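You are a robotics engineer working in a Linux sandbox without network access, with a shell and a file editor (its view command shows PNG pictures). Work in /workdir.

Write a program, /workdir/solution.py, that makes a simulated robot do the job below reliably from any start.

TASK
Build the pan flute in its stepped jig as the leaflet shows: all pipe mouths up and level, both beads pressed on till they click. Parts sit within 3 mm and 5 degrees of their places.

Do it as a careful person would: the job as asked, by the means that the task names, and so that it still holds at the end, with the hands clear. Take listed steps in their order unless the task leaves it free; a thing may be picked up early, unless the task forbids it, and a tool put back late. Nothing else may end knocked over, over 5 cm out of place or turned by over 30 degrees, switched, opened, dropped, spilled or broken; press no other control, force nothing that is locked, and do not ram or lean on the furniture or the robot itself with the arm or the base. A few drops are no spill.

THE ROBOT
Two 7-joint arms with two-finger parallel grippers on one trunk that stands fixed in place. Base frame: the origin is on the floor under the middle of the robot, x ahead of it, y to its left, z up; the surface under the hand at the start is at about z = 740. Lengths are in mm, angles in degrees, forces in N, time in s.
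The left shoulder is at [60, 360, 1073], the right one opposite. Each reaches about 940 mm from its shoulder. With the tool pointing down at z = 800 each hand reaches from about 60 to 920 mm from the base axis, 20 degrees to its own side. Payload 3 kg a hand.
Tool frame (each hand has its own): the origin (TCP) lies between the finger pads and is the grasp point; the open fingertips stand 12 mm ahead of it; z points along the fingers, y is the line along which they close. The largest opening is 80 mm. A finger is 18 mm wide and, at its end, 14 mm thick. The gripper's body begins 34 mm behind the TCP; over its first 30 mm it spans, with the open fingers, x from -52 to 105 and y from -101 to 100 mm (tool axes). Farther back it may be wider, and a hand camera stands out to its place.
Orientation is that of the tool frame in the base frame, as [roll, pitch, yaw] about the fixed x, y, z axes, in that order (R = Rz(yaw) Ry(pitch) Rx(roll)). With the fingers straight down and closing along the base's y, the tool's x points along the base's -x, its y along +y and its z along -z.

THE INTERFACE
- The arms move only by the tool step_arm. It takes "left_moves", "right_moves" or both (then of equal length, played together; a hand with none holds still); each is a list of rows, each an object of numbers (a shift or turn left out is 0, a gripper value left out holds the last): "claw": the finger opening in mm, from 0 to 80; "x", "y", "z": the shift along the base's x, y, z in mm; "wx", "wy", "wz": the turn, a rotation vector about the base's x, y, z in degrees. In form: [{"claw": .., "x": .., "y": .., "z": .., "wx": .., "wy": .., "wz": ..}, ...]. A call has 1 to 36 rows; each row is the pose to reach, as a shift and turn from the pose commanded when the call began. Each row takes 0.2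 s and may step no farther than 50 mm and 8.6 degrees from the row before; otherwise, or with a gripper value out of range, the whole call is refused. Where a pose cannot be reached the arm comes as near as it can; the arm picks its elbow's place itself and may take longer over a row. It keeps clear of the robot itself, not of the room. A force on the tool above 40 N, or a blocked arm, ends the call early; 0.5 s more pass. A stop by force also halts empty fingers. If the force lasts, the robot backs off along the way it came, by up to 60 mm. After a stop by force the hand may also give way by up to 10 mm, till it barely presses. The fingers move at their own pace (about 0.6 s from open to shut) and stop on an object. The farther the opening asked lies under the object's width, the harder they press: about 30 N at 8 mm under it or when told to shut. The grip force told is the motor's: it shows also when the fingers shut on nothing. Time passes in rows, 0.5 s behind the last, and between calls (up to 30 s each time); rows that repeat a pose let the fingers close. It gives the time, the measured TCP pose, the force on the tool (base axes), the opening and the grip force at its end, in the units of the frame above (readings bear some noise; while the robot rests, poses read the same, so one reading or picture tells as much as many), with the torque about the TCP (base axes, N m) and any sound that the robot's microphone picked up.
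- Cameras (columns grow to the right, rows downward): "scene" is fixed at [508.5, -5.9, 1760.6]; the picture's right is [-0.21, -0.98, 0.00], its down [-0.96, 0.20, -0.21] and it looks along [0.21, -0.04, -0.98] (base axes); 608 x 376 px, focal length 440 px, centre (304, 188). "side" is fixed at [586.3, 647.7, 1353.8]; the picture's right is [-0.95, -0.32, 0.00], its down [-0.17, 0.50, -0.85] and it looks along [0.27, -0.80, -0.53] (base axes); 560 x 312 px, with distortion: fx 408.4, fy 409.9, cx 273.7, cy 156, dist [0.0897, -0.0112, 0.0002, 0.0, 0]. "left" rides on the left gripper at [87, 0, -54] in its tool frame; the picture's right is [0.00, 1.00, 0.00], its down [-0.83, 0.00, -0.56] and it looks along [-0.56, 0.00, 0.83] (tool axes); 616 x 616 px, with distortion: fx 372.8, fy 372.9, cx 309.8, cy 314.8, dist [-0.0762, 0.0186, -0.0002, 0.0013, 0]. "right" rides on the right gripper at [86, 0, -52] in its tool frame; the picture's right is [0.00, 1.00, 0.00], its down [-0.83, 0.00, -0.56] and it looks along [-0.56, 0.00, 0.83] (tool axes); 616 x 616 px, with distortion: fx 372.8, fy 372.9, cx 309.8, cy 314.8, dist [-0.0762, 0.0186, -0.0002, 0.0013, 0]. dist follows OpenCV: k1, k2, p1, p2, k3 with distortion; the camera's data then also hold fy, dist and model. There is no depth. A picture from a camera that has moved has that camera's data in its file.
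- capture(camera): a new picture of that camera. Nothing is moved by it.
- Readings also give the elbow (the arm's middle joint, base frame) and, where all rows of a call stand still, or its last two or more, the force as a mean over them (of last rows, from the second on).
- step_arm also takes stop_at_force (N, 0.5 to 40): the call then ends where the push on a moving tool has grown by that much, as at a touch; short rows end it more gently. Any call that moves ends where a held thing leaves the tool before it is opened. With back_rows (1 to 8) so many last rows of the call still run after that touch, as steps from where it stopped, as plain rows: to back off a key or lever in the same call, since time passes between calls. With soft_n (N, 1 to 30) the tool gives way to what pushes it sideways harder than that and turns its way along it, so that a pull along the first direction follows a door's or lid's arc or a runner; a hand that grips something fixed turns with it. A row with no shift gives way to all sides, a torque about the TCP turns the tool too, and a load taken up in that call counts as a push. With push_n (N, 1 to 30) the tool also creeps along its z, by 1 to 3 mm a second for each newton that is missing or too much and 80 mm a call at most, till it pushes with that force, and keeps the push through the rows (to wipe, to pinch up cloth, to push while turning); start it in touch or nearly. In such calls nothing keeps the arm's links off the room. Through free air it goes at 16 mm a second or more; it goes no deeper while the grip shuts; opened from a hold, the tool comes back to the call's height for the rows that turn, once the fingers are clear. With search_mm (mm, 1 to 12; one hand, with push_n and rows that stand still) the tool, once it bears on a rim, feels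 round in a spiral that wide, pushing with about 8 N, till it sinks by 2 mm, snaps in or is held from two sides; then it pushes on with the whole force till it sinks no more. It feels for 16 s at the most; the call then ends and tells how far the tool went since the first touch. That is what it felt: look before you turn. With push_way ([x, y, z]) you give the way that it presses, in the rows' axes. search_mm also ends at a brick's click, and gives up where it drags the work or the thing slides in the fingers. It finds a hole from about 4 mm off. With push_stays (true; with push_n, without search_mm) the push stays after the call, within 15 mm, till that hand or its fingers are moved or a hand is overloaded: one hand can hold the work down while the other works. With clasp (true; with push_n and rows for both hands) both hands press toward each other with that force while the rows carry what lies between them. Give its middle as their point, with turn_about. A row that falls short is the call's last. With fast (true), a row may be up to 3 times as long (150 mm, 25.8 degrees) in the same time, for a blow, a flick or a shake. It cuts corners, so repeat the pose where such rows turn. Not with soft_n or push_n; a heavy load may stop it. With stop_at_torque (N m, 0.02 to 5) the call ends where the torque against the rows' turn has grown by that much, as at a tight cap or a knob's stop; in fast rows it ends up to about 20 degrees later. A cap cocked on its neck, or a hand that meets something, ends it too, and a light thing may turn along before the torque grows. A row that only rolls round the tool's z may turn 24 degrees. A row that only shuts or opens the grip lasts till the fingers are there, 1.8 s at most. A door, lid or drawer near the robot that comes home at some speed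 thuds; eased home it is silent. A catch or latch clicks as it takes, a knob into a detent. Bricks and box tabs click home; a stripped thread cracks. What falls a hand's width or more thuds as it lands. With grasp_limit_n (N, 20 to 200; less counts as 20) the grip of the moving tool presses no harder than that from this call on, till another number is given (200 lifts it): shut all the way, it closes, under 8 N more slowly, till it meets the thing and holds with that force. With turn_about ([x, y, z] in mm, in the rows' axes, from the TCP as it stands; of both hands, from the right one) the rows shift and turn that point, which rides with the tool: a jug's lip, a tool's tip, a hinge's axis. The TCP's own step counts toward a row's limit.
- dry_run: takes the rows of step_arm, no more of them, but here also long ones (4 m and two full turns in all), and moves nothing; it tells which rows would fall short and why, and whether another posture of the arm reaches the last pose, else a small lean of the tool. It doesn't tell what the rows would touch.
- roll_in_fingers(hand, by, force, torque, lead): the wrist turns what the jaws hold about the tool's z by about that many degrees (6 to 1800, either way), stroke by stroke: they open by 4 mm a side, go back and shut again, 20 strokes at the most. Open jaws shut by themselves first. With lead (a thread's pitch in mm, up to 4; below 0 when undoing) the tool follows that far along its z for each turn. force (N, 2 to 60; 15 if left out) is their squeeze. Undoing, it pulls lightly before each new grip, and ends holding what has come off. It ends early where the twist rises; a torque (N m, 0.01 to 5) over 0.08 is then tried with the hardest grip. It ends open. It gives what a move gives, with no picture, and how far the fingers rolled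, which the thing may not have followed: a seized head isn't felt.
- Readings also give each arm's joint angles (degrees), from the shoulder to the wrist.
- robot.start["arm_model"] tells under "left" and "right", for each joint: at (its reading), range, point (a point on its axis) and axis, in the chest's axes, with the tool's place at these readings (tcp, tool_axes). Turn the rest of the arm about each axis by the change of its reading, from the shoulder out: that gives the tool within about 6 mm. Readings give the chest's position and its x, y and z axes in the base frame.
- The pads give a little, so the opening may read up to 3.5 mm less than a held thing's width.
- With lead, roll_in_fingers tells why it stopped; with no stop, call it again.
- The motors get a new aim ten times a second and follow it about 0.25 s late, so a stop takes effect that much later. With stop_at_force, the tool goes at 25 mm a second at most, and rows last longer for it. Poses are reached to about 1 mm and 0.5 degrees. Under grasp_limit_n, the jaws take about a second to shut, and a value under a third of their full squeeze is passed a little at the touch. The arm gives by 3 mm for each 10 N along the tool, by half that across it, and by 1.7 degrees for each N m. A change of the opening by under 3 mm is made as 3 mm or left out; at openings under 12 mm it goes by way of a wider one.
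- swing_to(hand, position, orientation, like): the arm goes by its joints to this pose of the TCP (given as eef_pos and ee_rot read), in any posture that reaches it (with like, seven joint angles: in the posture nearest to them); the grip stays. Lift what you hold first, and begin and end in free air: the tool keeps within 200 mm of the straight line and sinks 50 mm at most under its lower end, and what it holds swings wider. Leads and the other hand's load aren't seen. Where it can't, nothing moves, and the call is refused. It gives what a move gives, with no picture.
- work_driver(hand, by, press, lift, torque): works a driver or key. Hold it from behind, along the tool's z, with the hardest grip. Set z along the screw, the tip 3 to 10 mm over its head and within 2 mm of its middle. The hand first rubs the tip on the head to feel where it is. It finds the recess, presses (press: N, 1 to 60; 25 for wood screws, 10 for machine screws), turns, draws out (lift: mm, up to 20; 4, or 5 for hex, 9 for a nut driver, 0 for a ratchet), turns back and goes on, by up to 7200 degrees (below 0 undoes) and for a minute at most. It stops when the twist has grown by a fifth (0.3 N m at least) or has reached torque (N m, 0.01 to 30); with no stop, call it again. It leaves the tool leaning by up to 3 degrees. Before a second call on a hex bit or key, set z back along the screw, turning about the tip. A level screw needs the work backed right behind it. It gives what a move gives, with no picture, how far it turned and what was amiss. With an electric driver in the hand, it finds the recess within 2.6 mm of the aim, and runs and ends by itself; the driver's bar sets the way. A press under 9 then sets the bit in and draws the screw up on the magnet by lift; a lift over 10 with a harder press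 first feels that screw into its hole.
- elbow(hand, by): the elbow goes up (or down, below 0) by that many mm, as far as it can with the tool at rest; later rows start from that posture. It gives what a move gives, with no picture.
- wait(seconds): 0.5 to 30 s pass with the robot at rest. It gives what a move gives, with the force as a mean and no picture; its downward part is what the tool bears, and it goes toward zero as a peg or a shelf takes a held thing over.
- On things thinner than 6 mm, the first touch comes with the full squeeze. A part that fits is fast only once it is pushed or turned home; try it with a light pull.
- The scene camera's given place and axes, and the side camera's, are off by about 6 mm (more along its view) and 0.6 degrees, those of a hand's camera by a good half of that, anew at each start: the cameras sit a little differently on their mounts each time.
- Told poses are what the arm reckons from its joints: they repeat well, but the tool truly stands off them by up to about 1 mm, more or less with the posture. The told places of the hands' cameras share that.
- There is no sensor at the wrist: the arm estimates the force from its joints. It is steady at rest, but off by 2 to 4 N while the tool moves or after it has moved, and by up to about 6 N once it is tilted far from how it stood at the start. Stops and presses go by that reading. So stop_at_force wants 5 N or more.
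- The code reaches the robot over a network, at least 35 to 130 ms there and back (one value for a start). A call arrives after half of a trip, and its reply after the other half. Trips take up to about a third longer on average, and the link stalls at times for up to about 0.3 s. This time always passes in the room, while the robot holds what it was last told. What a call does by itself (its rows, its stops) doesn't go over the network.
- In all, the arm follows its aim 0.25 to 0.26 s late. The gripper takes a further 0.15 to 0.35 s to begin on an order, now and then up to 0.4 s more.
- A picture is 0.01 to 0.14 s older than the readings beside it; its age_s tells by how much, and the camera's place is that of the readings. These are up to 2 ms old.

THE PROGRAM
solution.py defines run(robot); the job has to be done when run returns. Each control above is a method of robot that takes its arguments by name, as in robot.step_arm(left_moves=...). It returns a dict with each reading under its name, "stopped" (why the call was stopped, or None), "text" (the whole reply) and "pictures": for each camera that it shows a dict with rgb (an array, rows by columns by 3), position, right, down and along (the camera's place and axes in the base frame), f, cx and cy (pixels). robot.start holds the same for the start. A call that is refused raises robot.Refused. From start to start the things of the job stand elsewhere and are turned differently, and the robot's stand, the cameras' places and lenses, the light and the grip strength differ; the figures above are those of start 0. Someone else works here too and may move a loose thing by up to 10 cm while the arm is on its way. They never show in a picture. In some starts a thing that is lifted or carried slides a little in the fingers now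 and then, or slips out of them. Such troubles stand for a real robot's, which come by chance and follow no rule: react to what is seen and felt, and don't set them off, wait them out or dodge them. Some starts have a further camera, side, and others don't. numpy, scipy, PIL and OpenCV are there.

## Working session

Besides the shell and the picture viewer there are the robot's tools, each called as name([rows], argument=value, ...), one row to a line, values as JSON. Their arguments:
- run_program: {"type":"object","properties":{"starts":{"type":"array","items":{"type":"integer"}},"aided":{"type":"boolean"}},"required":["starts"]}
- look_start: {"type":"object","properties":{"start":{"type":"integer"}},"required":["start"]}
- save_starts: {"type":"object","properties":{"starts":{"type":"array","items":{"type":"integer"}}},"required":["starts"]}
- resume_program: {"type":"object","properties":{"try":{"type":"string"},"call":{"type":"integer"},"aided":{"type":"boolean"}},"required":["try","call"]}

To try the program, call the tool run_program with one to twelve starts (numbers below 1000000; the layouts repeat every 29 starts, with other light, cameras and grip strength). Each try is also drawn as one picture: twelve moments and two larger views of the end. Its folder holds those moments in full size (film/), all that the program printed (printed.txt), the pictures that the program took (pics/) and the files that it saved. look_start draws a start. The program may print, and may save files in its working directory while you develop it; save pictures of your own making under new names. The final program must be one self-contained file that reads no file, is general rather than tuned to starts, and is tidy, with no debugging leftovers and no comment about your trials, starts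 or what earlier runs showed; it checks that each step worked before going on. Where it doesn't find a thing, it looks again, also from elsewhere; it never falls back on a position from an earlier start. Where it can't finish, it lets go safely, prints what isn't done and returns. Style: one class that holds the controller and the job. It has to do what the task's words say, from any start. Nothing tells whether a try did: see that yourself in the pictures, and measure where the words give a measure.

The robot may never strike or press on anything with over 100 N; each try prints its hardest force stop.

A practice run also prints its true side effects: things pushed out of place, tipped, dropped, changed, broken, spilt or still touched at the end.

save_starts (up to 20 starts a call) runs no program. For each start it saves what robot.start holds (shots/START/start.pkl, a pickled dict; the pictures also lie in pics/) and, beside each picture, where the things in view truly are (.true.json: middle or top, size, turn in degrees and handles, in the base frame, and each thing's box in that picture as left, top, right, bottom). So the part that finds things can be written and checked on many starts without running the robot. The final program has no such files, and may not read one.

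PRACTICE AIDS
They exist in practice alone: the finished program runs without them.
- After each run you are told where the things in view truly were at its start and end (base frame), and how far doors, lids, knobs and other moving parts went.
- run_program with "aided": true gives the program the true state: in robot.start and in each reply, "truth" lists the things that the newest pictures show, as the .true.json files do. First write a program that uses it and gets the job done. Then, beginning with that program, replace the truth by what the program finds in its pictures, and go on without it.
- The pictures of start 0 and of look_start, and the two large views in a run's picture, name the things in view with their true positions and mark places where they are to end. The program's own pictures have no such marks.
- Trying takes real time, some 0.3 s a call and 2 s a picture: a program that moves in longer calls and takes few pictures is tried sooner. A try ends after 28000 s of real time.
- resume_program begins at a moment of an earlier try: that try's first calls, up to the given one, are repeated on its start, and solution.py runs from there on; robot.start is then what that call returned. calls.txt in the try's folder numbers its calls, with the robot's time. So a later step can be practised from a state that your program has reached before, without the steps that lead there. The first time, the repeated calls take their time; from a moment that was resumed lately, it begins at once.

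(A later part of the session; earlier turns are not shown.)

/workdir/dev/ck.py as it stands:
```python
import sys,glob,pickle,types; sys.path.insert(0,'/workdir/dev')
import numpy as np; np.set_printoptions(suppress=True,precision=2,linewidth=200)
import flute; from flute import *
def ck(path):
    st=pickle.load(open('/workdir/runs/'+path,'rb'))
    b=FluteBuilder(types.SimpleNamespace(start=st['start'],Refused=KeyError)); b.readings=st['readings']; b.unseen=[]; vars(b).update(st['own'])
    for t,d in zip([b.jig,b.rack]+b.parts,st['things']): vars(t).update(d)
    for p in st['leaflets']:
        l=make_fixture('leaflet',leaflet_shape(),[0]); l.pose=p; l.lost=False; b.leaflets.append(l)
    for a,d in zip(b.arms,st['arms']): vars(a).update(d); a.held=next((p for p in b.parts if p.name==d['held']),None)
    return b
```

```bash
cd /workdir; grep -E "nudge|plan_raking|fit second|rake|CHECK|free_bead|TROUBLE" runs/034_start534/log.txt | cut -c1-210 | head -120
```

```text
[   42]     fit second bead [0, 1, 2, 3, 4] sup 0.69 n 329 at [890.1  75.3 740.2] 0.0 d [-0. -0.  0.  0. -0.  0.] 0.1s
[   42] CHECKPOINT 13 free_bead first bead
[   42] free_bead first bead
[   43] CHECKPOINT 13 free_bead second bead
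[   43] free_bead second bead
[   43] CHECKPOINT 13 advance pegged bar
[   59] CHECKPOINT 21 seat right
[   79] CHECKPOINT 31 advance pegged bar
[   79] CHECKPOINT 31 advance red pipe
[  109] rake left second bead
[  109] plan_raking left second bead
[  177] plan_raking -> [[882.3 104.3 740. ],[852.3 104.3 740. ],[823.3 112.  740. ],[793.3 111.9 740. ],[763.3 111.9 740. ],[733.3 111.8 740. ]] 68.8s
[  177] nudge left second bead [882.3 104.3 740. ]
[  221]     fit second bead [20] sup 0.68 n 78 at [888.7  93.  740.1] -0.1 d [ 2.57  3.2   0.08 -0.   -0.   -0.09] 0.0s
[  221] nudge -> True 43.3s
[  221] nudge left second bead [882.3 104.3 740. ]
[  233]     fit second bead [21] sup 0.74 n 75 at [881.2 109.1 740.1] -0.2 d [-1.07  4.77  0.07 -0.   -0.   -0.1 ] 0.0s
[  233] nudge -> True 12.5s
[  233] nudge left second bead [852.3 104.3 740. ]
[  248]     fit second bead [22] sup 0.61 n 78 at [863.6 104.  740. ] -0.2 d [-2.74 -2.61 -0.   -0.   -0.   -0.02] 0.0s
[  248] nudge -> True 14.9s
[  248] nudge left second bead [852.3 104.3 740. ]
[  258]     fit second bead [23] sup 0.74 n 79 at [849.6 105.6 740. ] -0.2 d [-2.63  1.35  0.01 -0.01 -0.   -0.05] 0.0s
[  258] nudge -> True 9.7s
[  258] nudge left second bead [823.3 112.  740. ]
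[  268]     fit second bead [24] sup 0.75 n 78 at [832.2 108.8 740.1] -0.3 d [-2.83 -0.3   0.06 -0.   -0.   -0.1 ] 0.0s
[  268] nudge -> True 10.5s
[  268] nudge left second bead [823.3 112.  740. ]
[  279]     fit second bead [25] sup 0.83 n 78 at [823.1 111.6 740.1] -0.5 d [-0.17 -0.43  0.07 -0.    0.   -0.11] 0.0s
[  279] nudge -> True 10.2s
[  279] nudge left second bead [793.3 111.9 740. ]
[  288]     fit second bead [26] sup 0.88 n 78 at [808.4 112.9 740. ] -0.5 d [ 0.35  1.13  0.03 -0.    0.   -0.04] 0.0s
[  288] nudge -> True 9.7s
[  288] nudge left second bead [793.3 111.9 740. ]
[  298]     fit second bead [27] sup 0.69 n 76 at [793.3 114.  740.1] -0.6 d [-0.19  2.02  0.05 -0.01  0.   -0.09] 0.0s
[  298] nudge -> True 10.2s
[  298] nudge left second bead [763.3 111.9 740. ]
[  309]     fit second bead [28] sup 0.67 n 64 at [778.4 115.  740.1] -0.7 d [ 0.11  2.06  0.07 -0.   -0.   -0.11] 0.0s
[  309] nudge -> True 10.6s
[  309] nudge left second bead [763.3 111.9 740. ]
[  319]     fit second bead [29] sup 0.75 n 60 at [761.8 117.2 740. ] -0.8 d [-1.7   1.26  0.05 -0.01 -0.   -0.09] 0.0s
[  319] nudge -> True 10.1s
[  319] nudge left second bead [733.3 111.8 740. ]
[  329]     fit second bead [30] sup 0.78 n 60 at [747.2 117.6 740.1] -9.6 d [-2.04  0.24  0.05 -0.   -0.    0.32] 0.0s
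[  329] nudge -> True 9.6s
[  329] nudge left second bead [733.3 111.8 740. ]
[  329] nudge -> False 0.0s
[  329] plan_raking left second bead
[  329] plan_raking -> [] 0.1s
[  329] rake -> True 220.3s
[  329] CHECKPOINT 127 seat left
[  350] CHECKPOINT 137 advance red pipe
[  350] CHECKPOINT 137 advance orange pipe
[  360] rake left second bead
[  361] plan_raking left second bead
[  361] plan_raking -> [] 0.1s
[  361] rake -> False 0.2s
[  361] CHECKPOINT 145 seat left
[  379] CHECKPOINT 155 advance orange pipe
[  379] CHECKPOINT 155 advance yellow pipe
[  389] rake left second bead
[  390] plan_raking left second bead
[  390] plan_raking -> [] 0.1s
[  390] rake -> False 0.2s
[  390] CHECKPOINT 163 seat left
[  412] CHECKPOINT 173 advance yellow pipe
[  412] CHECKPOINT 173 advance green pipe
[  426] rake right second bead
[  427] plan_raking right second bead
[  427] plan_raking -> [] 0.1s
[  427] rake -> False 0.3s
[  427] CHECKPOINT 182 seat right
[  446] CHECKPOINT 192 advance green pipe
[  446] CHECKPOINT 192 advance teal pipe
[  461] rake left second bead
[  461] plan_raking left second bead
[  461] plan_raking -> [] 0.1s
[  461] rake -> False 0.2s
[  461] CHECKPOINT 201 seat left
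[  481] CHECKPOINT 211 advance teal pipe
[  481] CHECKPOINT 211 advance blue pipe
[  494] rake right second bead
[  494] plan_raking right second bead
[  494] plan_raking -> [] 0.1s
[  494] rake -> False 0.3s
[  494] CHECKPOINT 220 seat right
[  513] CHECKPOINT 230 advance blue pipe
[  513] CHECKPOINT 230 advance purple pipe
[  525] rake right second bead
[  525] plan_raking right second bead
[  525] plan_raking -> [] 0.1s
[  525] rake -> False 0.2s
[  525] CHECKPOINT 238 seat right
[  543] CHECKPOINT 248 advance purple pipe
[  543] CHECKPOINT 248 advance upper bar
[  555] CHECKPOINT 256 seat right
[  588] CHECKPOINT 267 advance upper bar
[  588] CHECKPOINT 267 advance first bead
[  600] CHECKPOINT 275 seat right
[  619] CHECKPOINT 286 advance first bead
[  619] CHECKPOINT 286 advance second bead
[  621] rake right second bead
[  621] plan_raking right second bead
[  621] plan_raking -> [] 0.1s
[  621] rake -> False 0.2s
[  621] rake left second bead
[  621] plan_raking left second bead
[  621] plan_raking -> [] 0.2s
[  621] rake -> False 0.3s
[  621] rake_with_pipe second bead
[  638] rake left second bead
[  638] plan_raking left second bead
[  638] plan_raking -> [] 0.1s
[  638] rake -> False 0.2s
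[  638] CHECKPOINT 295 seat left
[  659] rake_with_pipe -> False 37.8s
[  667]     fit second bead [98, 99] sup 0.75 n 119 at [747.7 119.  746.2] -0.1 d [ 0.  0. -0.  0. -0.  0.] 0.0s
[  676]     fit second bead [100, 101, 99] sup 0.72 n 176 at [747.  118.2 742.1] 0.0 d [-0. -0.  0.  0. -0.  0.] 0.0s
[  676] TROUBLE no hand can take the second bead from where it lies
[  678] CHECKPOINT 314 advance red pipe
```

View /workdir/runs/034_start534/film.png

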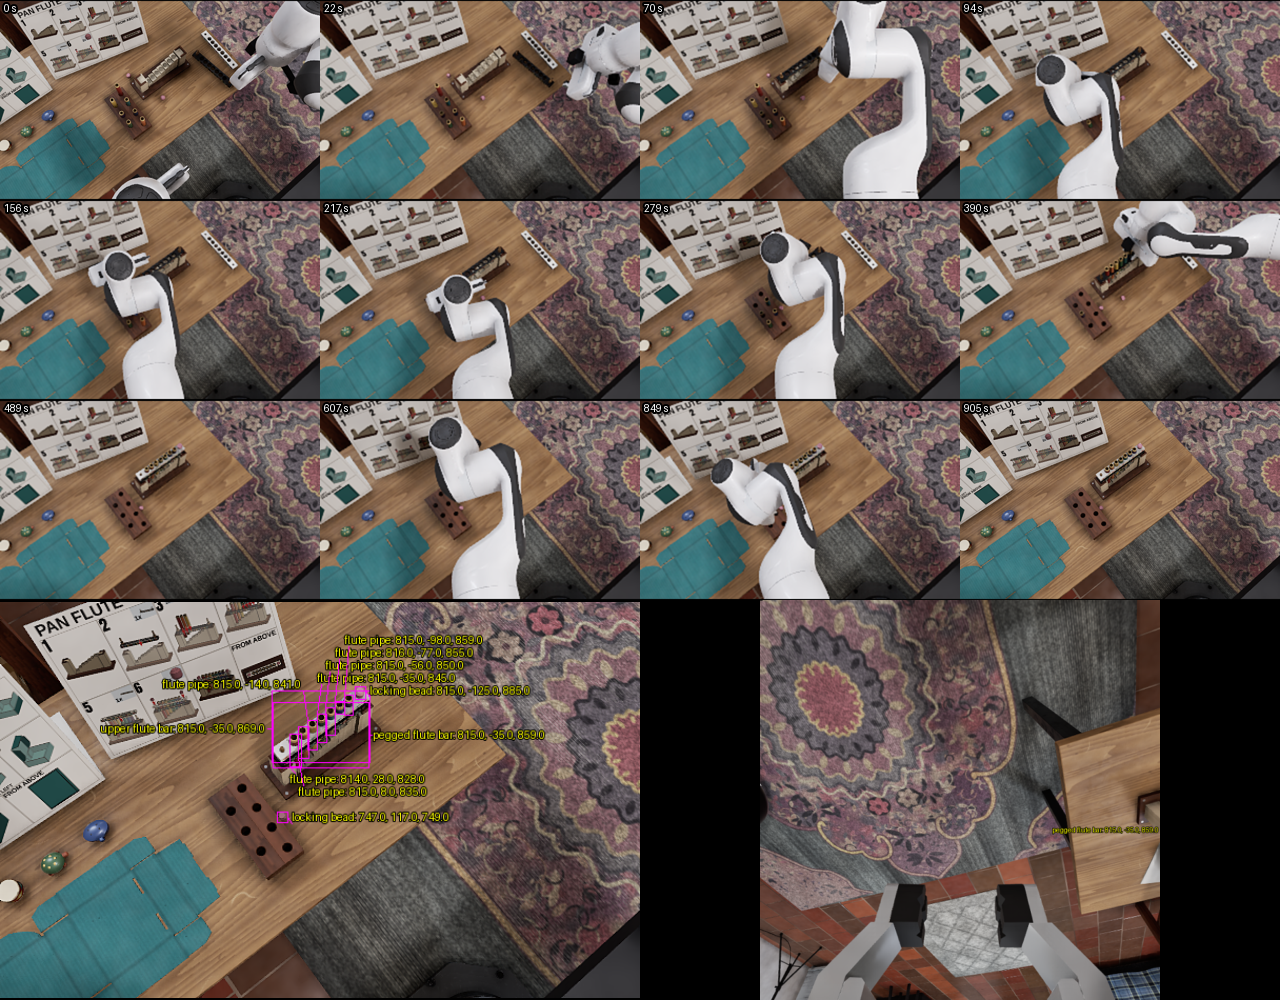

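```bash
cd /workdir; grep -n "def plan_stroke" -B1 -A50 dev/old/src_v1/70_job.py | sed -n 1,60p; grep -n "def nudge" -A45 dev/old/src_v1/70_job.py; for r in $(ls runs | awk -F_start '$2%29==12'); do echo $r; grep -E "plan_raking ->|fit second bead \[[0-9]+\] " runs/$r/log.txt 2>/dev/null| cut -c1-130 | head -16; done | tail -60
```

```text
373-
374:    def plan_stroke(self, arm, part, pose, step):
375-        """The push that shifts a part from this pose by the step, or None."""
376-        way, across = unit(step), unit(np.cross(UP, step))
377-        start, solids = middle(part, pose), self.solids(part, arm.held)
378-        points = place(grounded(part, pose), skin(part.shape.solids, 4.0))
379-        rear = ((start - points) @ way)[abs((points - start) @ across) < 10].max()
380-        radius, sideways = (8, (0,)) if arm.held else (11.5, (0, -7, 7))
381-        behind = start - (RUN_UP + rear + radius) * way + np.outer(sideways, across)
382-        room = np.minimum(distance_to(solids, behind + 3 * UP), 14)
383-        if (room.max() < 10 or not self.on_table(points + step + 10 * way)
384-                or gap_to(solids, np.r_[points + step / 2, points + step]) < min(gap_to(solids, points) - 0.7, 0.5)):
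385-            return None
386-        return self.plan_push([arm], part, behind[room.argmax()], points[:, 2].min() + 2, step + RUN_UP * way)
387-
388-    def plan_raking(self, arm, part):
389-        """The stops on a short way along which this arm can push the part to where it is easy to take."""
390-        start, best, bound = middle(part), [], HARD + 12
391-        along = part.pose[:3, :3] @ part.span
392-        first, spacing = (bearing(along), 90) if np.hypot(*along[:2]) > 20 else (heading(self.jig.pose), 15)
393-        steps = [place(turn('z', first + angle), (2 * STROKE, 0, 0)) for angle in range(0, 360, spacing)]
394-        paths, visited = [[start]], start[None]
395-        for path in paths:
396-            toll, pose = 1.5 * len(path), frame(path[-1] - start) @ part.pose
397-            for step in steps if toll < bound else ():
398-                if norm(visited - path[-1] - step, axis=1).min() > 14 and self.plan_stroke(arm, part, pose, step):
399-                    paths.append(path + [path[-1] + step])
400-                    visited = np.r_[visited, paths[-1][-1:]]
401-                    cost = toll + self.effort(part, frame(step) @ pose, bound=min(bound - toll, HARD - 2))
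402-                    if cost < bound:
403-                        best, bound = paths[-1][1:], cost
404-        return best
405-
406-    def on_table(self, points):
407-        cells = np.clip(np.rint((points[:, :2] - self.ground[0, 0, :2]) / CELL).astype(int), 0, len(self.bare) - 1)
408-        return self.bare[cells[:, 0], cells[:, 1]].all()
409-
410-    def onward_cost(self, part, pose, bound):
411-        """The cost of the step that would follow if the part rested at this pose."""
412-        if lean(pose) < 30 and part.kind == 'bead':
413-            return self.effort(part, pose, bound=bound)
414-        if lean(pose) > 30 and part.kind == 'bar':
415-            plan = self.plan_topple(part, pose)
416-        else:
417-            goals = [self.seat_of(part)] + [upright(frame(middle(part, pose)))] * int(lean(pose) > 30)
418-            plan = self.plan(part, part.exact_holds, goals, part.entry, pose, bound)
419-        return plan.cost if plan else np.inf
420-
421-    def free_places(self, part, stand):
422-        """Poses in which the part can rest so on bare table, and from which it is easy to go on."""
423-        free = self.bare & (distance_to(self.solids(part), self.ground + 8 * UP) > 0)
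424-        room = cv2.distanceTransform(free.astype(np.uint8), cv2.DIST_L2, 5) * CELL
528:    def nudge(self, arm, part, toward):
529-        """Pushes a part by one short stroke and looks where it went. Tells whether this arm can do that."""
530-        step = (toward - middle(part)) * (1, 1, 0)
531-        step *= min(1, STROKE / norm(step))
532-        plan = self.plan_stroke(arm, part, part.pose, step)
533-        if plan:
534-            self.push(plan)
535-            part.pose, part.lost = frame(step) @ part.pose, True
536-            if not self.confirm(part, self.look(arm), (5, 0.4, 0.1)):
537-                views = self.view_of(arm, middle(part), 280, 0, -10, part)
538-                if not any(self.confirm(part, view, (9, 0.4, 0.1)) for view in views):
539-                    self.seek(part)
540-        return bool(plan)
541-
542-    def rake(self, arm, part):
543-        """Pushes a part toward where it is easy to take. Tells whether this arm has moved it."""
544-        stops, strokes, plans = [], 0, 0
545-        while strokes < 40 and plans < 4 and (stops or self.effort(part, part.pose) > HARD - 2):
546-            if not stops:
547-                stops, plans = self.plan_raking(arm, part), plans + 1
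548-            if not stops:
549-                break
550-            distances = norm((np.array(stops) - middle(part))[:, :2], axis=1)
551-            if distances[0] < (4 if len(stops) == 1 else 9) or distances.argmin() > 0:
552-                stops.pop(0)
553-            elif self.nudge(arm, part, stops[0]):
554-                strokes += 1
555-            else:
556-                stops = []
557-        return strokes > 0
558-
559-    def press_home(self, arm, bead, clicks):
560-        """Pushes down on a bead, harder step by step, till there has been a click."""
561-        for force in (18, 24, 30):
562-            if self.clicks == clicks:
563-                self.play(arm, [arm.aim] * 4, push_n=force, push_way=[0, 0, -1])
564-        bead.clicked = self.clicks > clicks
565-
566-    def seat(self, arm):
567-        """Carries the held part to the jig, lowers it into its place and lets go."""
568-        part, solids, clicks = arm.held, self.solids(arm.held), self.clicks
569-        tools = self.seat_of(part) @ part.turns @ inverse(arm.grip)
570-        _, best = cheapest(arm, shift(z=1) @ tools, slant(tools), arm.width + SPARE - 1, solids, [part.entry * UP])
571-        if best is None:
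572-            raise RuntimeError(f'the hand cannot seat the {part.name} with this grip')
573-        beside = np.array([frame(y * self.jig.pose[:3, 1] + (part.entry + 6) * UP) @ tools[best] for y in (-32, 32, 0)])
[  262]     fit second bead [27] sup 0.83 n 62 at [794.6 112.  740.2] -0.2 d [ 0.02  0.79 -0.   -0.    0.   -0.  ] 0.0s
[  273]     fit second bead [28] sup 0.73 n 62 at [779.6 111.9 740.2] -0.2 d [-0.04  0.33 -0.03  0.   -0.    0.05] 0.0s
[  285]     fit second bead [29] sup 0.83 n 58 at [764.3 112.7 740.2] -0.2 d [-0.34  1.51 -0.02  0.   -0.    0.03] 0.0s
[  296]     fit second bead [30] sup 0.82 n 58 at [750.1 112.5 740.2] -0.2 d [ 0.79  0.48  0.   -0.    0.   -0.01] 0.0s
[  307]     fit second bead [31] sup 0.80 n 56 at [735.9 110.8 740.2] -0.2 d [ 0.77 -0.52  0.    0.    0.   -0.  ] 0.0s
[  673]     fit second bead [93] sup 0.83 n 78 at [734.6 111.6 740.2] -0.2 d [-1.27  0.82  0.02  0.01 -0.02  0.  ] 0.0s
[  676]     fit second bead [94] sup 0.81 n 78 at [734.6 111.8 740. ] -0.2 d [-0.06  0.18 -0.19 -0.02 -0.02  0.  ] 0.0s
[  681]     fit second bead [95] sup 0.76 n 48 at [734.1 112.4 794.6] -0.2 d [-0.27  0.25 -0.18  0.05 -0.06  0.  ] 0.0s
029_start447
[  139] plan_raking -> [[869.5  95.5 748.1],[840.5 103.3 748.1],[810.5 103.2 748.1],[780.5 103.2 748.1],[750.5 103.1 748.1],[720.5
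[  163]     fit second bead [20] sup 0.78 n 78 at [881.5  84.9 740.3] -0.1 d [ 1.39 -0.05  0.12 -0.   -0.   -0.12] 0.0s
[  174]     fit second bead [21] sup 0.85 n 79 at [869.5  94.4 740.4] -0.2 d [-0.86 -0.49  0.12  0.   -0.   -0.13] 0.0s
[  185]     fit second bead [22] sup 0.86 n 79 at [855.9 101.6 740.5] -0.4 d [ 0.83  2.77  0.09 -0.   -0.   -0.16] 0.0s
[  197]     fit second bead [23] sup 0.85 n 78 at [840.5 102.5 740.6] -0.5 d [-0.54 -0.72  0.08 -0.    0.   -0.14] 0.0s
[  206]     fit second bead [24] sup 0.82 n 77 at [825.6 102.9 740.7] -0.7 d [ 0.13  0.03  0.09 -0.    0.   -0.16] 0.0s
[  215]     fit second bead [25] sup 0.85 n 78 at [810.8 102.7 740.7] -0.8 d [ 0.14 -0.47  0.05 -0.    0.   -0.09] 0.0s
[  224]     fit second bead [26] sup 0.87 n 78 at [796.3 102.8 740.8] -0.8 d [ 0.48 -0.17  0.05 -0.   -0.   -0.05] 0.0s
[  232]     fit second bead [27] sup 0.88 n 78 at [781.7 103.5 740.8] -0.8 d [ 0.4   0.31  0.04 -0.   -0.   -0.02] 0.0s
[  242]     fit second bead [28] sup 0.88 n 78 at [767.8 103.9 740.9] -0.9 d [ 1.11  0.55  0.03  0.    0.   -0.06] 0.0s
[  251]     fit second bead [29] sup 0.85 n 78 at [753.1 104.1 740.9] -0.9 d [ 0.35  0.89 -0.01  0.   -0.    0.03] 0.0s
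[  260]     fit second bead [30] sup 0.90 n 78 at [739.1 104.4 740.9] -0.9 d [ 0.92  0.75  0.   -0.    0.   -0.04] 0.0s
[  270]     fit second bead [31] sup 0.82 n 57 at [725.4 104.6 740.8] -0.9 d [ 1.25  1.26 -0.01 -0.    0.   -0.  ] 0.0s
[  278]     fit second bead [32] sup 0.82 n 49 at [720.9 102.8 740.8] -0.9 d [ 0.38 -0.29 -0.01 -0.    0.   -0.02] 0.0s
[  582]     fit second bead [93] sup 0.82 n 46 at [719.8 102.2 741. ] -0.9 d [-1.11 -0.62  0.12 -0.07 -0.02  0.  ] 0.0s
[  585]     fit second bead [94] sup 0.00 n 0 at [719.8 102.2 741. ] -0.9 d [ 0. -0. -0.  0. -0.  0.] 0.0s
029_start476
[  193] plan_raking -> [[883.2 102.5 748.1],[854.3 110.4 748.1],[824.3 110.4 748.1],[794.3 110.5 748.1],[764.3 110.6 748.1],[734.3
[  218]     fit second bead [26] sup 0.70 n 78 at [890.   91.4 740.4] -0.1 d [ 2.9   3.4   0.1  -0.   -0.   -0.13] 0.0s
[  229]     fit second bead [27] sup 0.72 n 77 at [880.7 102.  740.4] -0.2 d [-2.51 -0.56  0.06 -0.   -0.   -0.07] 0.0s
[  240]     fit second bead [28] sup 0.94 n 59 at [865.  103.7 740.5] -0.3 d [-1.48 -2.8   0.06 -0.    0.   -0.09] 0.0s
[  251]     fit second bead [29] sup 0.91 n 57 at [855.4 113.2 740.5] -0.3 d [ 1.1   2.78 -0.   -0.    0.   -0.04] 0.0s
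[  261]     fit second bead [30] sup 0.80 n 51 at [838.8 110.7 740.5] -0.4 d [-1.69 -1.14  0.02 -0.   -0.   -0.06] 0.0s
[  271]     fit second bead [31] sup 0.81 n 74 at [824.3 109.2 740.5] -0.5 d [ 0.04 -1.27  0.04 -0.    0.   -0.09] 0.0s
[  280]     fit second bead [32] sup 0.87 n 73 at [809.3 109.6 740.6] -0.5 d [-0.01 -0.21  0.05  0.    0.   -0.08] 0.0s
[  289]     fit second bead [33] sup 0.90 n 67 at [795.2 110.8 740.6] -0.6 d [ 0.8   0.26  0.01 -0.    0.   -0.03] 0.0s
[  298]     fit second bead [34] sup 0.79 n 62 at [780.8 111.  740.6] -0.6 d [ 0.64  0.34  0.02 -0.   -0.   -0.03] 0.0s
[  307]     fit second bead [35] sup 0.77 n 62 at [765.8 110.9 740.6] -0.6 d [-0.01  0.33  0.01  0.    0.   -0.02] 0.0s
[  316]     fit second bead [36] sup 0.86 n 61 at [751.4 111.7 740.6] -0.6 d [ 0.61  0.9   0.01 -0.   -0.   -0.01] 0.1s
[  325]     fit second bead [37] sup 0.80 n 58 at [737.5 109.8 740.7] -0.7 d [ 1.02 -0.94  0.02 -0.    0.   -0.05] 0.0s
[  631]     fit second bead [98] sup 0.79 n 78 at [736.6 110.5 740.9] -0.7 d [-0.83  0.64  0.22 -0.01  0.   -0.01] 0.0s
[  633]     fit second bead [99] sup 0.81 n 78 at [736.6 110.4 740.7] -0.7 d [-0.04 -0.05 -0.2  -0.01 -0.    0.  ] 0.0s
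[  637]     fit second bead [100] sup 0.65 n 48 at [736.4 111.3 795.9] -0.7 d [-0.36  0.09 -0.26 -0.11 -0.01 -0.04] 0.0s
030_start505
034_start534
[  177] plan_raking -> [[882.3 104.3 740. ],[852.3 104.3 740. ],[823.3 112.  740. ],[793.3 111.9 740. ],[763.3 111.9 740. ],[733.3
[  221]     fit second bead [20] sup 0.68 n 78 at [888.7  93.  740.1] -0.1 d [ 2.57  3.2   0.08 -0.   -0.   -0.09] 0.0s
[  233]     fit second bead [21] sup 0.74 n 75 at [881.2 109.1 740.1] -0.2 d [-1.07  4.77  0.07 -0.   -0.   -0.1 ] 0.0s
[  248]     fit second bead [22] sup 0.61 n 78 at [863.6 104.  740. ] -0.2 d [-2.74 -2.61 -0.   -0.   -0.   -0.02] 0.0s
[  258]     fit second bead [23] sup 0.74 n 79 at [849.6 105.6 740. ] -0.2 d [-2.63  1.35  0.01 -0.01 -0.   -0.05] 0.0s
[  268]     fit second bead [24] sup 0.75 n 78 at [832.2 108.8 740.1] -0.3 d [-2.83 -0.3   0.06 -0.   -0.   -0.1 ] 0.0s
[  279]     fit second bead [25] sup 0.83 n 78 at [823.1 111.6 740.1] -0.5 d [-0.17 -0.43  0.07 -0.    0.   -0.11] 0.0s
[  288]     fit second bead [26] sup 0.88 n 78 at [808.4 112.9 740. ] -0.5 d [ 0.35  1.13  0.03 -0.    0.   -0.04] 0.0s
[  298]     fit second bead [27] sup 0.69 n 76 at [793.3 114.  740.1] -0.6 d [-0.19  2.02  0.05 -0.01  0.   -0.09] 0.0s
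[  309]     fit second bead [28] sup 0.67 n 64 at [778.4 115.  740.1] -0.7 d [ 0.11  2.06  0.07 -0.   -0.   -0.11] 0.0s
[  319]     fit second bead [29] sup 0.75 n 60 at [761.8 117.2 740. ] -0.8 d [-1.7   1.26  0.05 -0.01 -0.   -0.09] 0.0s
[  329]     fit second bead [30] sup 0.78 n 60 at [747.2 117.6 740.1] -9.6 d [-2.04  0.24  0.05 -0.   -0.    0.32] 0.0s
[  329] plan_raking -> [] 0.1s
[  361] plan_raking -> [] 0.1s
[  390] plan_raking -> [] 0.1s
[  427] plan_raking -> [] 0.1s
```

```bash
cd /workdir; cat dev/t_beadplan.py; cat dev/t_fall2.py; cat dev/t_fall3.py | head -50; ls runs/034_start534 | grep ck | tr '\n' ' '; grep -E "nudge|plan_raking|fit (first|second)|rake|TROUBLE" runs/034_start525/log.txt | cut -c1-250 | grep -v "nudge ->" | head -90
```

```text
import ck as C; from ck import *
import final_v1 as old, time, re
def mk(M,path):
    C.FluteBuilder=M.FluteBuilder; return C.ck(path)
for r in sys.argv[1:]:
    L=open(f'/workdir/runs/{r}/log.txt').read(); m=re.search(r'\] plan_raking (\w+) (\w+ bead)',L); n=int(re.findall(r'CHECKPOINT (\d+) advance',L[:m.start()])[-1]); name=re.findall(r'CHECKPOINT \d+ advance (.*)',L[:m.start()])[-1]
    for M in (old,flute):
        b=mk(M,f'{r}/ck_{n:03d}.pkl'); P={p.name:p for p in b.parts}; t=P[name]; bead=P[m.group(2)]
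        plan=b.plan(t,[h for h in t.holds if h.pose[2,3]>2*t.shape.middle[2]-4],b.seat_of(t),t.entry) if t.kind=='pipe' else None
        a=plan.arm if plan else b.arms[m.group(1)=='right']
        if plan: a.held=t; a.grip=inverse(plan.approach); b.readings=dict(b.readings); b.readings[a.name+'_finger_gap']=14; t.pose=shift(z=300)@t.pose
        t0=time.time(); s=b.plan_raking(a,bead); J=inverse(b.jig.pose)
        print(r[-3:],M.__name__[:5],name[:4],*[str(place(J,middle(bead,x) if x.ndim==2 else x)[:2].round().astype(int).tolist()).replace(' ','') for x in [bead.pose]+s],f'{time.time()-t0:.0f}s',flush=True)
from ck import *
import time
CASES=[c for s in (1,2) for c in pickle.load(open(f'/workdir/dev/fall{s}.pkl','rb')) if c[3].startswith('STUCK')]
def setup(c):
    b=ck(c[0]); p=next(q for q in b.parts if q.name==c[1]); p.pose=c[2]; return b,p
def borrow(b,p):
    t=b.parts[2] if p is b.parts[1] else b.parts[1]
    holds=[h for h in t.holds if h.pose[2,3]>2*t.shape.middle[2]-4]
    out=bearing(middle(p)-min((a.points[0] for a in b.arms),key=lambda q:norm(q-middle(p))))
    for beyond,l in ((2*p.span[2]*.5+25,0),(30,15),(0,30)):
        plan=b.plan(t,holds,upright(frame(middle(p)))@turn('z',out)@shift(beyond,0,10)@turn('y',-l),t.entry)
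        if plan: break
    if not plan: return None
    a=plan.arm; a.held=t; a.grip=inverse(plan.approach); b.readings=dict(b.readings); b.readings[a.name+'_finger_gap']=14
    return a
if __name__=='__main__':
    k,n=int(sys.argv[1]),int(sys.argv[2])
    for i,c in list(enumerate(CASES))[k::n]:
        b,p=setup(c); t=time.time(); a=borrow(b,p); J=inverse(b.jig.pose)
        r=a and b.plan_raking(a,p)
        print(i,c[0][4:12],c[1][:4],place(J,middle(p)).round(),(J@p.pose)[:3,2].round(1),c[3][6:],'->',len(r) if r else 'NO' if a else 'NOPICK',getattr(b,'pops',0),round(time.time()-t),flush=True)
from t_fall2 import *
def tile(b,p,a,title,extra=()):
    I=np.full((300,300,3),255,np.uint8); m0=middle(p); px=lambda q:np.rint((np.asarray(q)[...,:2]-m0[:2])*(.75,-.75)+150).astype(np.int32)
    for q in px(b.ground[~b.bare]): cv2.circle(I,tuple(map(int,q)),1,(220,180,255),-1)
    for s in sorted(b.solids(p,a.held)[1:],key=lambda s:s.pose[2,3]+s.half[2]):
        g=int(max(60,235-(s.pose[2,3]+s.half[2]-740)*1.1)); cv2.fillConvexPoly(I,cv2.convexHull(px(skin([s],3.0 if s.round else 500))),(g,g,g))
    for pose,w in [(x,1) for x in extra]+[(p.pose,10)]:
        e=place(pose,[p.shape.middle-p.span,p.shape.middle+p.span]); cv2.line(I,*[tuple(map(int,q)) for q in px(e)],(240,170,90),w)
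    for q in e: cv2.putText(I,f'{q[2]-740:.0f}',tuple(map(int,px(q))),0,.4,(120,0,0))
    pp=b.plan_push
    for m in moves(p,p.pose,22,0):
        called=[]; b.plan_push=lambda *x:(called.append(1),pp(*x))[1]
        r=b.plan_stroke(a,p,p.pose,m); S=b.solids(p,a.held); sk=skin(p.shape.solids,4.0); P0,P1=place(p.pose,sk),place(m.motion@p.pose,sk)
        w='OK' if r else 'arm' if called else 'table' if not b.on_table(P1+10*unit(m.step)) else 'hit' if outcome(p,p.pose,m,S) is None else 'room'
        cv2.arrowedLine(I,tuple(map(int,px(m.touch-m.step))),tuple(map(int,px(m.touch-m.step*.3))),dict(OK=(0,190,0),arm=(0,0,255),table=(255,0,255),hit=(0,0,0),room=(0,160,255))[w],2,tipLength=.3)
    b.plan_push=pp; cv2.putText(I,title,(3,12),0,.42,(0,0,0)); I[-1]=I[:,-1]=0; return I
def sheet(T):
    T=T+[T[0]*0]*(-len(T)%5); cv2.imwrite('/workdir/v/m.png',np.vstack([np.hstack(T[k:k+5]) for k in range(0,len(T),5)]))
if __name__=='__main__':
    T=[]
    for i in map(int,sys.argv[1:]):
        b,p=setup(CASES[i]); a=borrow(b,p); b.plan_raking(a,p); T.append(tile(b,p,a,f'{i} {p.name} {a.name} tilt {180-lean(inverse(a.grip)):.0f} {middle(p)[:2].round()}',b.visited))
    sheet(T)
ck_013.pkl ck_021.pkl ck_031.pkl ck_127.pkl ck_137.pkl ck_145.pkl ck_155.pkl ck_163.pkl ck_173.pkl ck_182.pkl ck_192.pkl ck_201.pkl ck_211.pkl ck_220.pkl ck_230.pkl ck_238.pkl ck_248.pkl ck_256.pkl ck_267.pkl ck_275.pkl ck_286.pkl ck_295.pkl ck_314.pkl ck_322.pkl ck_341.pkl ck_349.pkl ck_368.pkl ck_376.pkl ck_395.pkl ck_403.pkl ck_422.pkl ck_430.pkl ck_449.pkl ck_457.pkl ck_476.pkl ck_484.pkl ck_503.pkl [   43]     fit first bead [0, 1, 2, 3, 4] sup 0.82 n 304 at [836.9 -59.2 740. ] 0.1 d [-0. -0.  0. -0.  0.  0.] 0.0s
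[   44]     fit second bead [0, 1, 2, 3, 4] sup 0.71 n 228 at [814.9  99.2 740.1] 0.0 d [-0.  0.  0. -0.  0.  0.] 0.0s
[  114] rake left first bead
[  114] plan_raking left first bead
[  176] plan_raking -> [[837.  -89.2 740. ],[ 837.  -119.2  740. ],[ 837.  -149.2  740. ],[ 829.3 -178.2  740. ],[ 800.3 -170.4  740. ]] 61.7s
[  176] nudge left first bead [837.  -89.2 740. ]
[  220]     fit first bead [20] sup 0.63 n 64 at [836.6 -72.8 740. ] 0.1 d [-0.34  1.34 -0.02 -0.   -0.    0.01] 0.0s
[  220] nudge left first bead [837.  -89.2 740. ]
[  231]     fit first bead [21] sup 0.71 n 56 at [836.8 -86.8 740. ] 0.1 d [-0.17  1.01 -0.01 -0.   -0.   -0.  ] 0.0s
[  231] nudge left first bead [ 837.  -119.2  740. ]
[  243]     fit first bead [22] sup 0.67 n 61 at [ 836.5 -101.4  740. ] 0.1 d [-0.36  0.46  0.   -0.   -0.   -0.01] 0.0s
[  243] nudge left first bead [ 837.  -119.2  740. ]
[  255]     fit first bead [23] sup 0.77 n 52 at [ 835.6 -115.5  740. ] 0.1 d [-1.27  0.84 -0.01 -0.   -0.   -0.01] 0.0s
[  255] nudge left first bead [ 837.  -149.2  740. ]
[  266]     fit first bead [24] sup 0.73 n 46 at [ 835.6 -129.8  740. ] 0.1 d [-0.65  0.73 -0.01 -0.   -0.    0.  ] 0.0s
[  266] nudge left first bead [ 837.  -149.2  740. ]
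[  278]     fit first bead [25] sup 0.00 n 0 at [ 836.7 -144.7  740. ] 0.1 d [-0. -0.  0.  0.  0. -0.] 0.0s
[  285]     fit first bead [26] sup 0.72 n 59 at [ 833.9 -144.5  740. ] 0.1 d [-2.81  0.2  -0.03  0.   -0.    0.07] 0.0s
[  285] nudge left first bead [ 829.3 -178.2  740. ]
[  300]     fit first bead [27] sup 0.87 n 63 at [ 834.3 -158.5  740. ] 0.1 d [ 2.44  0.93 -0.01 -0.   -0.    0.  ] 0.0s
[  300] nudge left first bead [ 829.3 -178.2  740. ]
[  312]     fit first bead [28] sup 0.85 n 65 at [ 834.4 -172.1  740. ] 0.1 d [ 3.76  0.89 -0.01 -0.   -0.    0.02] 0.0s
[  312] nudge left first bead [ 800.3 -170.4  740. ]
[  330]     fit first bead [29] sup 0.89 n 30 at [ 822.5 -163.2  740. ] 0.1 d [ 2.38  4.33  0.   -0.   -0.   -0.  ] 0.0s
[  330] nudge left first bead [ 800.3 -170.4  740. ]
[  331] plan_raking left first bead
[  332] plan_raking -> [] 0.8s
[  332] rake -> True 217.6s
[  332] rake left second bead
[  332] plan_raking left second bead
[  355] plan_raking -> [[840.9  84.2 740. ],[840.9 114.2 740. ],[840.8 144.2 740. ]] 23.0s
[  355] nudge left second bead [840.9  84.2 740. ]
[  390]     fit second bead [30] sup 0.92 n 78 at [829.3  89.9 740. ] 0.1 d [ 1.37 -1.8  -0.03 -0.    0.    0.05] 0.0s
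[  390] nudge left second bead [840.9  84.2 740. ]
[  402]     fit second bead [31] sup 0.91 n 78 at [838.7  79.7 740. ] 0.1 d [-0.29 -1.71 -0.01 -0.    0.01  0.01] 0.0s
[  402] nudge left second bead [840.9 114.2 740. ]
[  414]     fit second bead [32] sup 0.81 n 78 at [840.3  94.4 740. ] 0.1 d [ 0.62 -0.28 -0.    0.    0.01 -0.01] 0.0s
[  414] nudge left second bead [840.9 114.2 740. ]
[  427]     fit second bead [33] sup 0.83 n 78 at [840.9 108.6 740. ] 0.1 d [ 0.19 -0.77 -0.02  0.    0.    0.02] 0.0s
[  427] nudge left second bead [840.8 144.2 740. ]
[  439]     fit second bead [34] sup 0.94 n 78 at [842.5 123.7 740. ] 0.1 d [ 1.58  0.01 -0.01  0.    0.    0.01] 0.0s
[  439] nudge left second bead [840.8 144.2 740. ]
[  451]     fit second bead [35] sup 0.88 n 78 at [842.2 138.5 740. ] 0.1 d [ 0.98 -0.08 -0.01  0.    0.    0.  ] 0.0s
[  451] nudge left second bead [840.8 144.2 740. ]
[  463]     fit second bead [36] sup 0.85 n 72 at [841.8 143.8 740. ] 0.1 d [ 0.93 -0.41 -0.01 -0.    0.    0.  ] 0.0s
[  463] rake -> True 131.0s
[  494] rake left first bead
[  494] plan_raking left first bead
[  494] plan_raking -> [] 0.4s
[  494] rake -> False 0.5s
[  521] rake left first bead
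[  521] plan_raking left first bead
[  522] plan_raking -> [] 0.3s
[  522] rake -> False 0.4s
[  552] rake left first bead
[  552] plan_raking left first bead
[  552] plan_raking -> [] 0.3s
[  552] rake -> False 0.4s
[  586] rake left first bead
[  586] plan_raking left first bead
[  586] plan_raking -> [] 0.3s
[  586] rake -> False 0.4s
[  621] rake right first bead
[  621] plan_raking right first bead
[  625] plan_raking -> [[ 822.5 -193.2  740. ],[ 807.6 -219.2  740. ]] 4.4s
[  625] nudge right first bead [ 822.5 -193.2  740. ]
[  645]     fit first bead [72] sup 0.80 n 77 at [ 822.9 -179.5  740. ] 0.1 d [ 0.39 -1.32  0.01  0.   -0.   -0.02] 0.0s
[  645] nudge right first bead [ 822.5 -193.2  740. ]
[  660]     fit first bead [73] sup 0.71 n 78 at [ 823.6 -193.1  740. ] 0.1 d [ 1.06  0.15  0.01  0.   -0.   -0.02] 0.0s
[  660] nudge right first bead [ 807.6 -219.2  740. ]
[  674]     fit first bead [74] sup 0.75 n 78 at [ 814.8 -205.8  740. ] 0.1 d [-1.01  0.02  0.03  0.   -0.   -0.03] 0.0s
[  674] nudge right first bead [ 807.6 -219.2  740. ]
[  687]     fit first bead [75] sup 0.80 n 78 at [ 808.3 -218.1  740. ] 0.1 d [ 0.58  0.91 -0.   -0.   -0.    0.01] 0.0s
[  687] rake -> True 66.4s
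[  780]     fit first bead [94] sup 0.73 n 78 at [ 808.  -218.5  740.2] 0.1 d [-0.3  -0.34  0.23  0.01 -0.   -0.01] 0.0s
[  782]     fit first bead [95] sup 0.80 n 72 at [ 808.3 -218.5  739.7] 0.1 d [ 0.28 -0.05 -0.54  0.02 -0.05 -0.  ] 0.0s
[  786]     fit first bead [96] sup 0.65 n 42 at [ 808.2 -217.7  794.9] 0.1 d [-0.25 -0.02 -0.04  0.03 -0.04  0.  ] 0.0s
[  786]     fit first bead [96] sup 0.65 n 42 at [ 808.  -217.5  794.8] 0.1 d [-0.45 -0.02  0.13  0.09 -0.32  0.  ] 0.0s
[  786]     fit first bead [96] sup 0.65 n 42 at [ 807.9 -217.2  794.5] 0.1 d [-0.73 -0.02 -7.61  0.14 -0.23  0.01] 0.0s
[  786]     fit first bead [96] sup 0.22 n 49 at [ 807.1 -215.2  781.8] 0.0 d [-2.34 -0.32 -2.74  0.16 -2.2   0.05] 0.0s
[  786]     fit first bead [96] sup 0.18 n 62 at [ 807.8 -216.8  774.9] 0.1 d [-1.24 -0.12 -4.02  0.09  0.01  0.02] 0.0s
[  786]     fit first bead [96] sup 0.12 n 78 at [ 806.7 -215.8  764.2] 0.2 d [-1.33  0.27 -0.88 -0.18 -4.74 -0.04] 0.0s
[  793]     fit first bead [97] sup 0.65 n 42 at [ 733.4 -122.9  904.2] -50.0 d [-0.21 -0.01 -0.04  0.   -0.02  0.  ] 0.0s
[  793]     fit first bead [97] sup 0.64 n 42 at [ 733.6 -122.5  904. ] -50.0 d [-0.53 -0.01  0.21 -0.   -0.34  0.  ] 0.0s
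[  796]     fit first bead [98] sup 0.79 n 44 at [ 764.7 -123.2  902.7] -50.0 d [-0.18  0.11 -0.08 -0.19 -0.02 -0.01] 0.0s
[  796]     fit first bead [98] sup 0.79 n 44 at [ 764.6 -123.1  902.7] -50.0 d [-0.21  0.11 -0.04 -0.49 -0.22 -0.02] 0.0s
[  801]     fit first bead [99] sup 0.76 n 42 at [ 766.2 -123.5  877.2] -50.0 d [-0.24  0.02 -0.   -0.01 -0.01 -0.  ] 0.0s
[  801]     fit first bead [99] sup 0.74 n 43 at [ 766.3 -123.3  877. ] -50.0 d [-0.49  0.02  0.17 -0.01 -0.05 -0.  ] 0.0s
[  814]     fit first bead [100] sup 0.80 n 73 at [ 765.7 -123.4  876.4] -89.8 d [-0.14  0.15  0.09  0.13 -0.41  0.02] 0.0s
[  822]     fit second bead [101] sup 0.84 n 78 at [842.3 143.9 739.7] 0.1 d [ 0.49  0.11 -0.29 -0.02 -0.02  0.01] 0.0s
```

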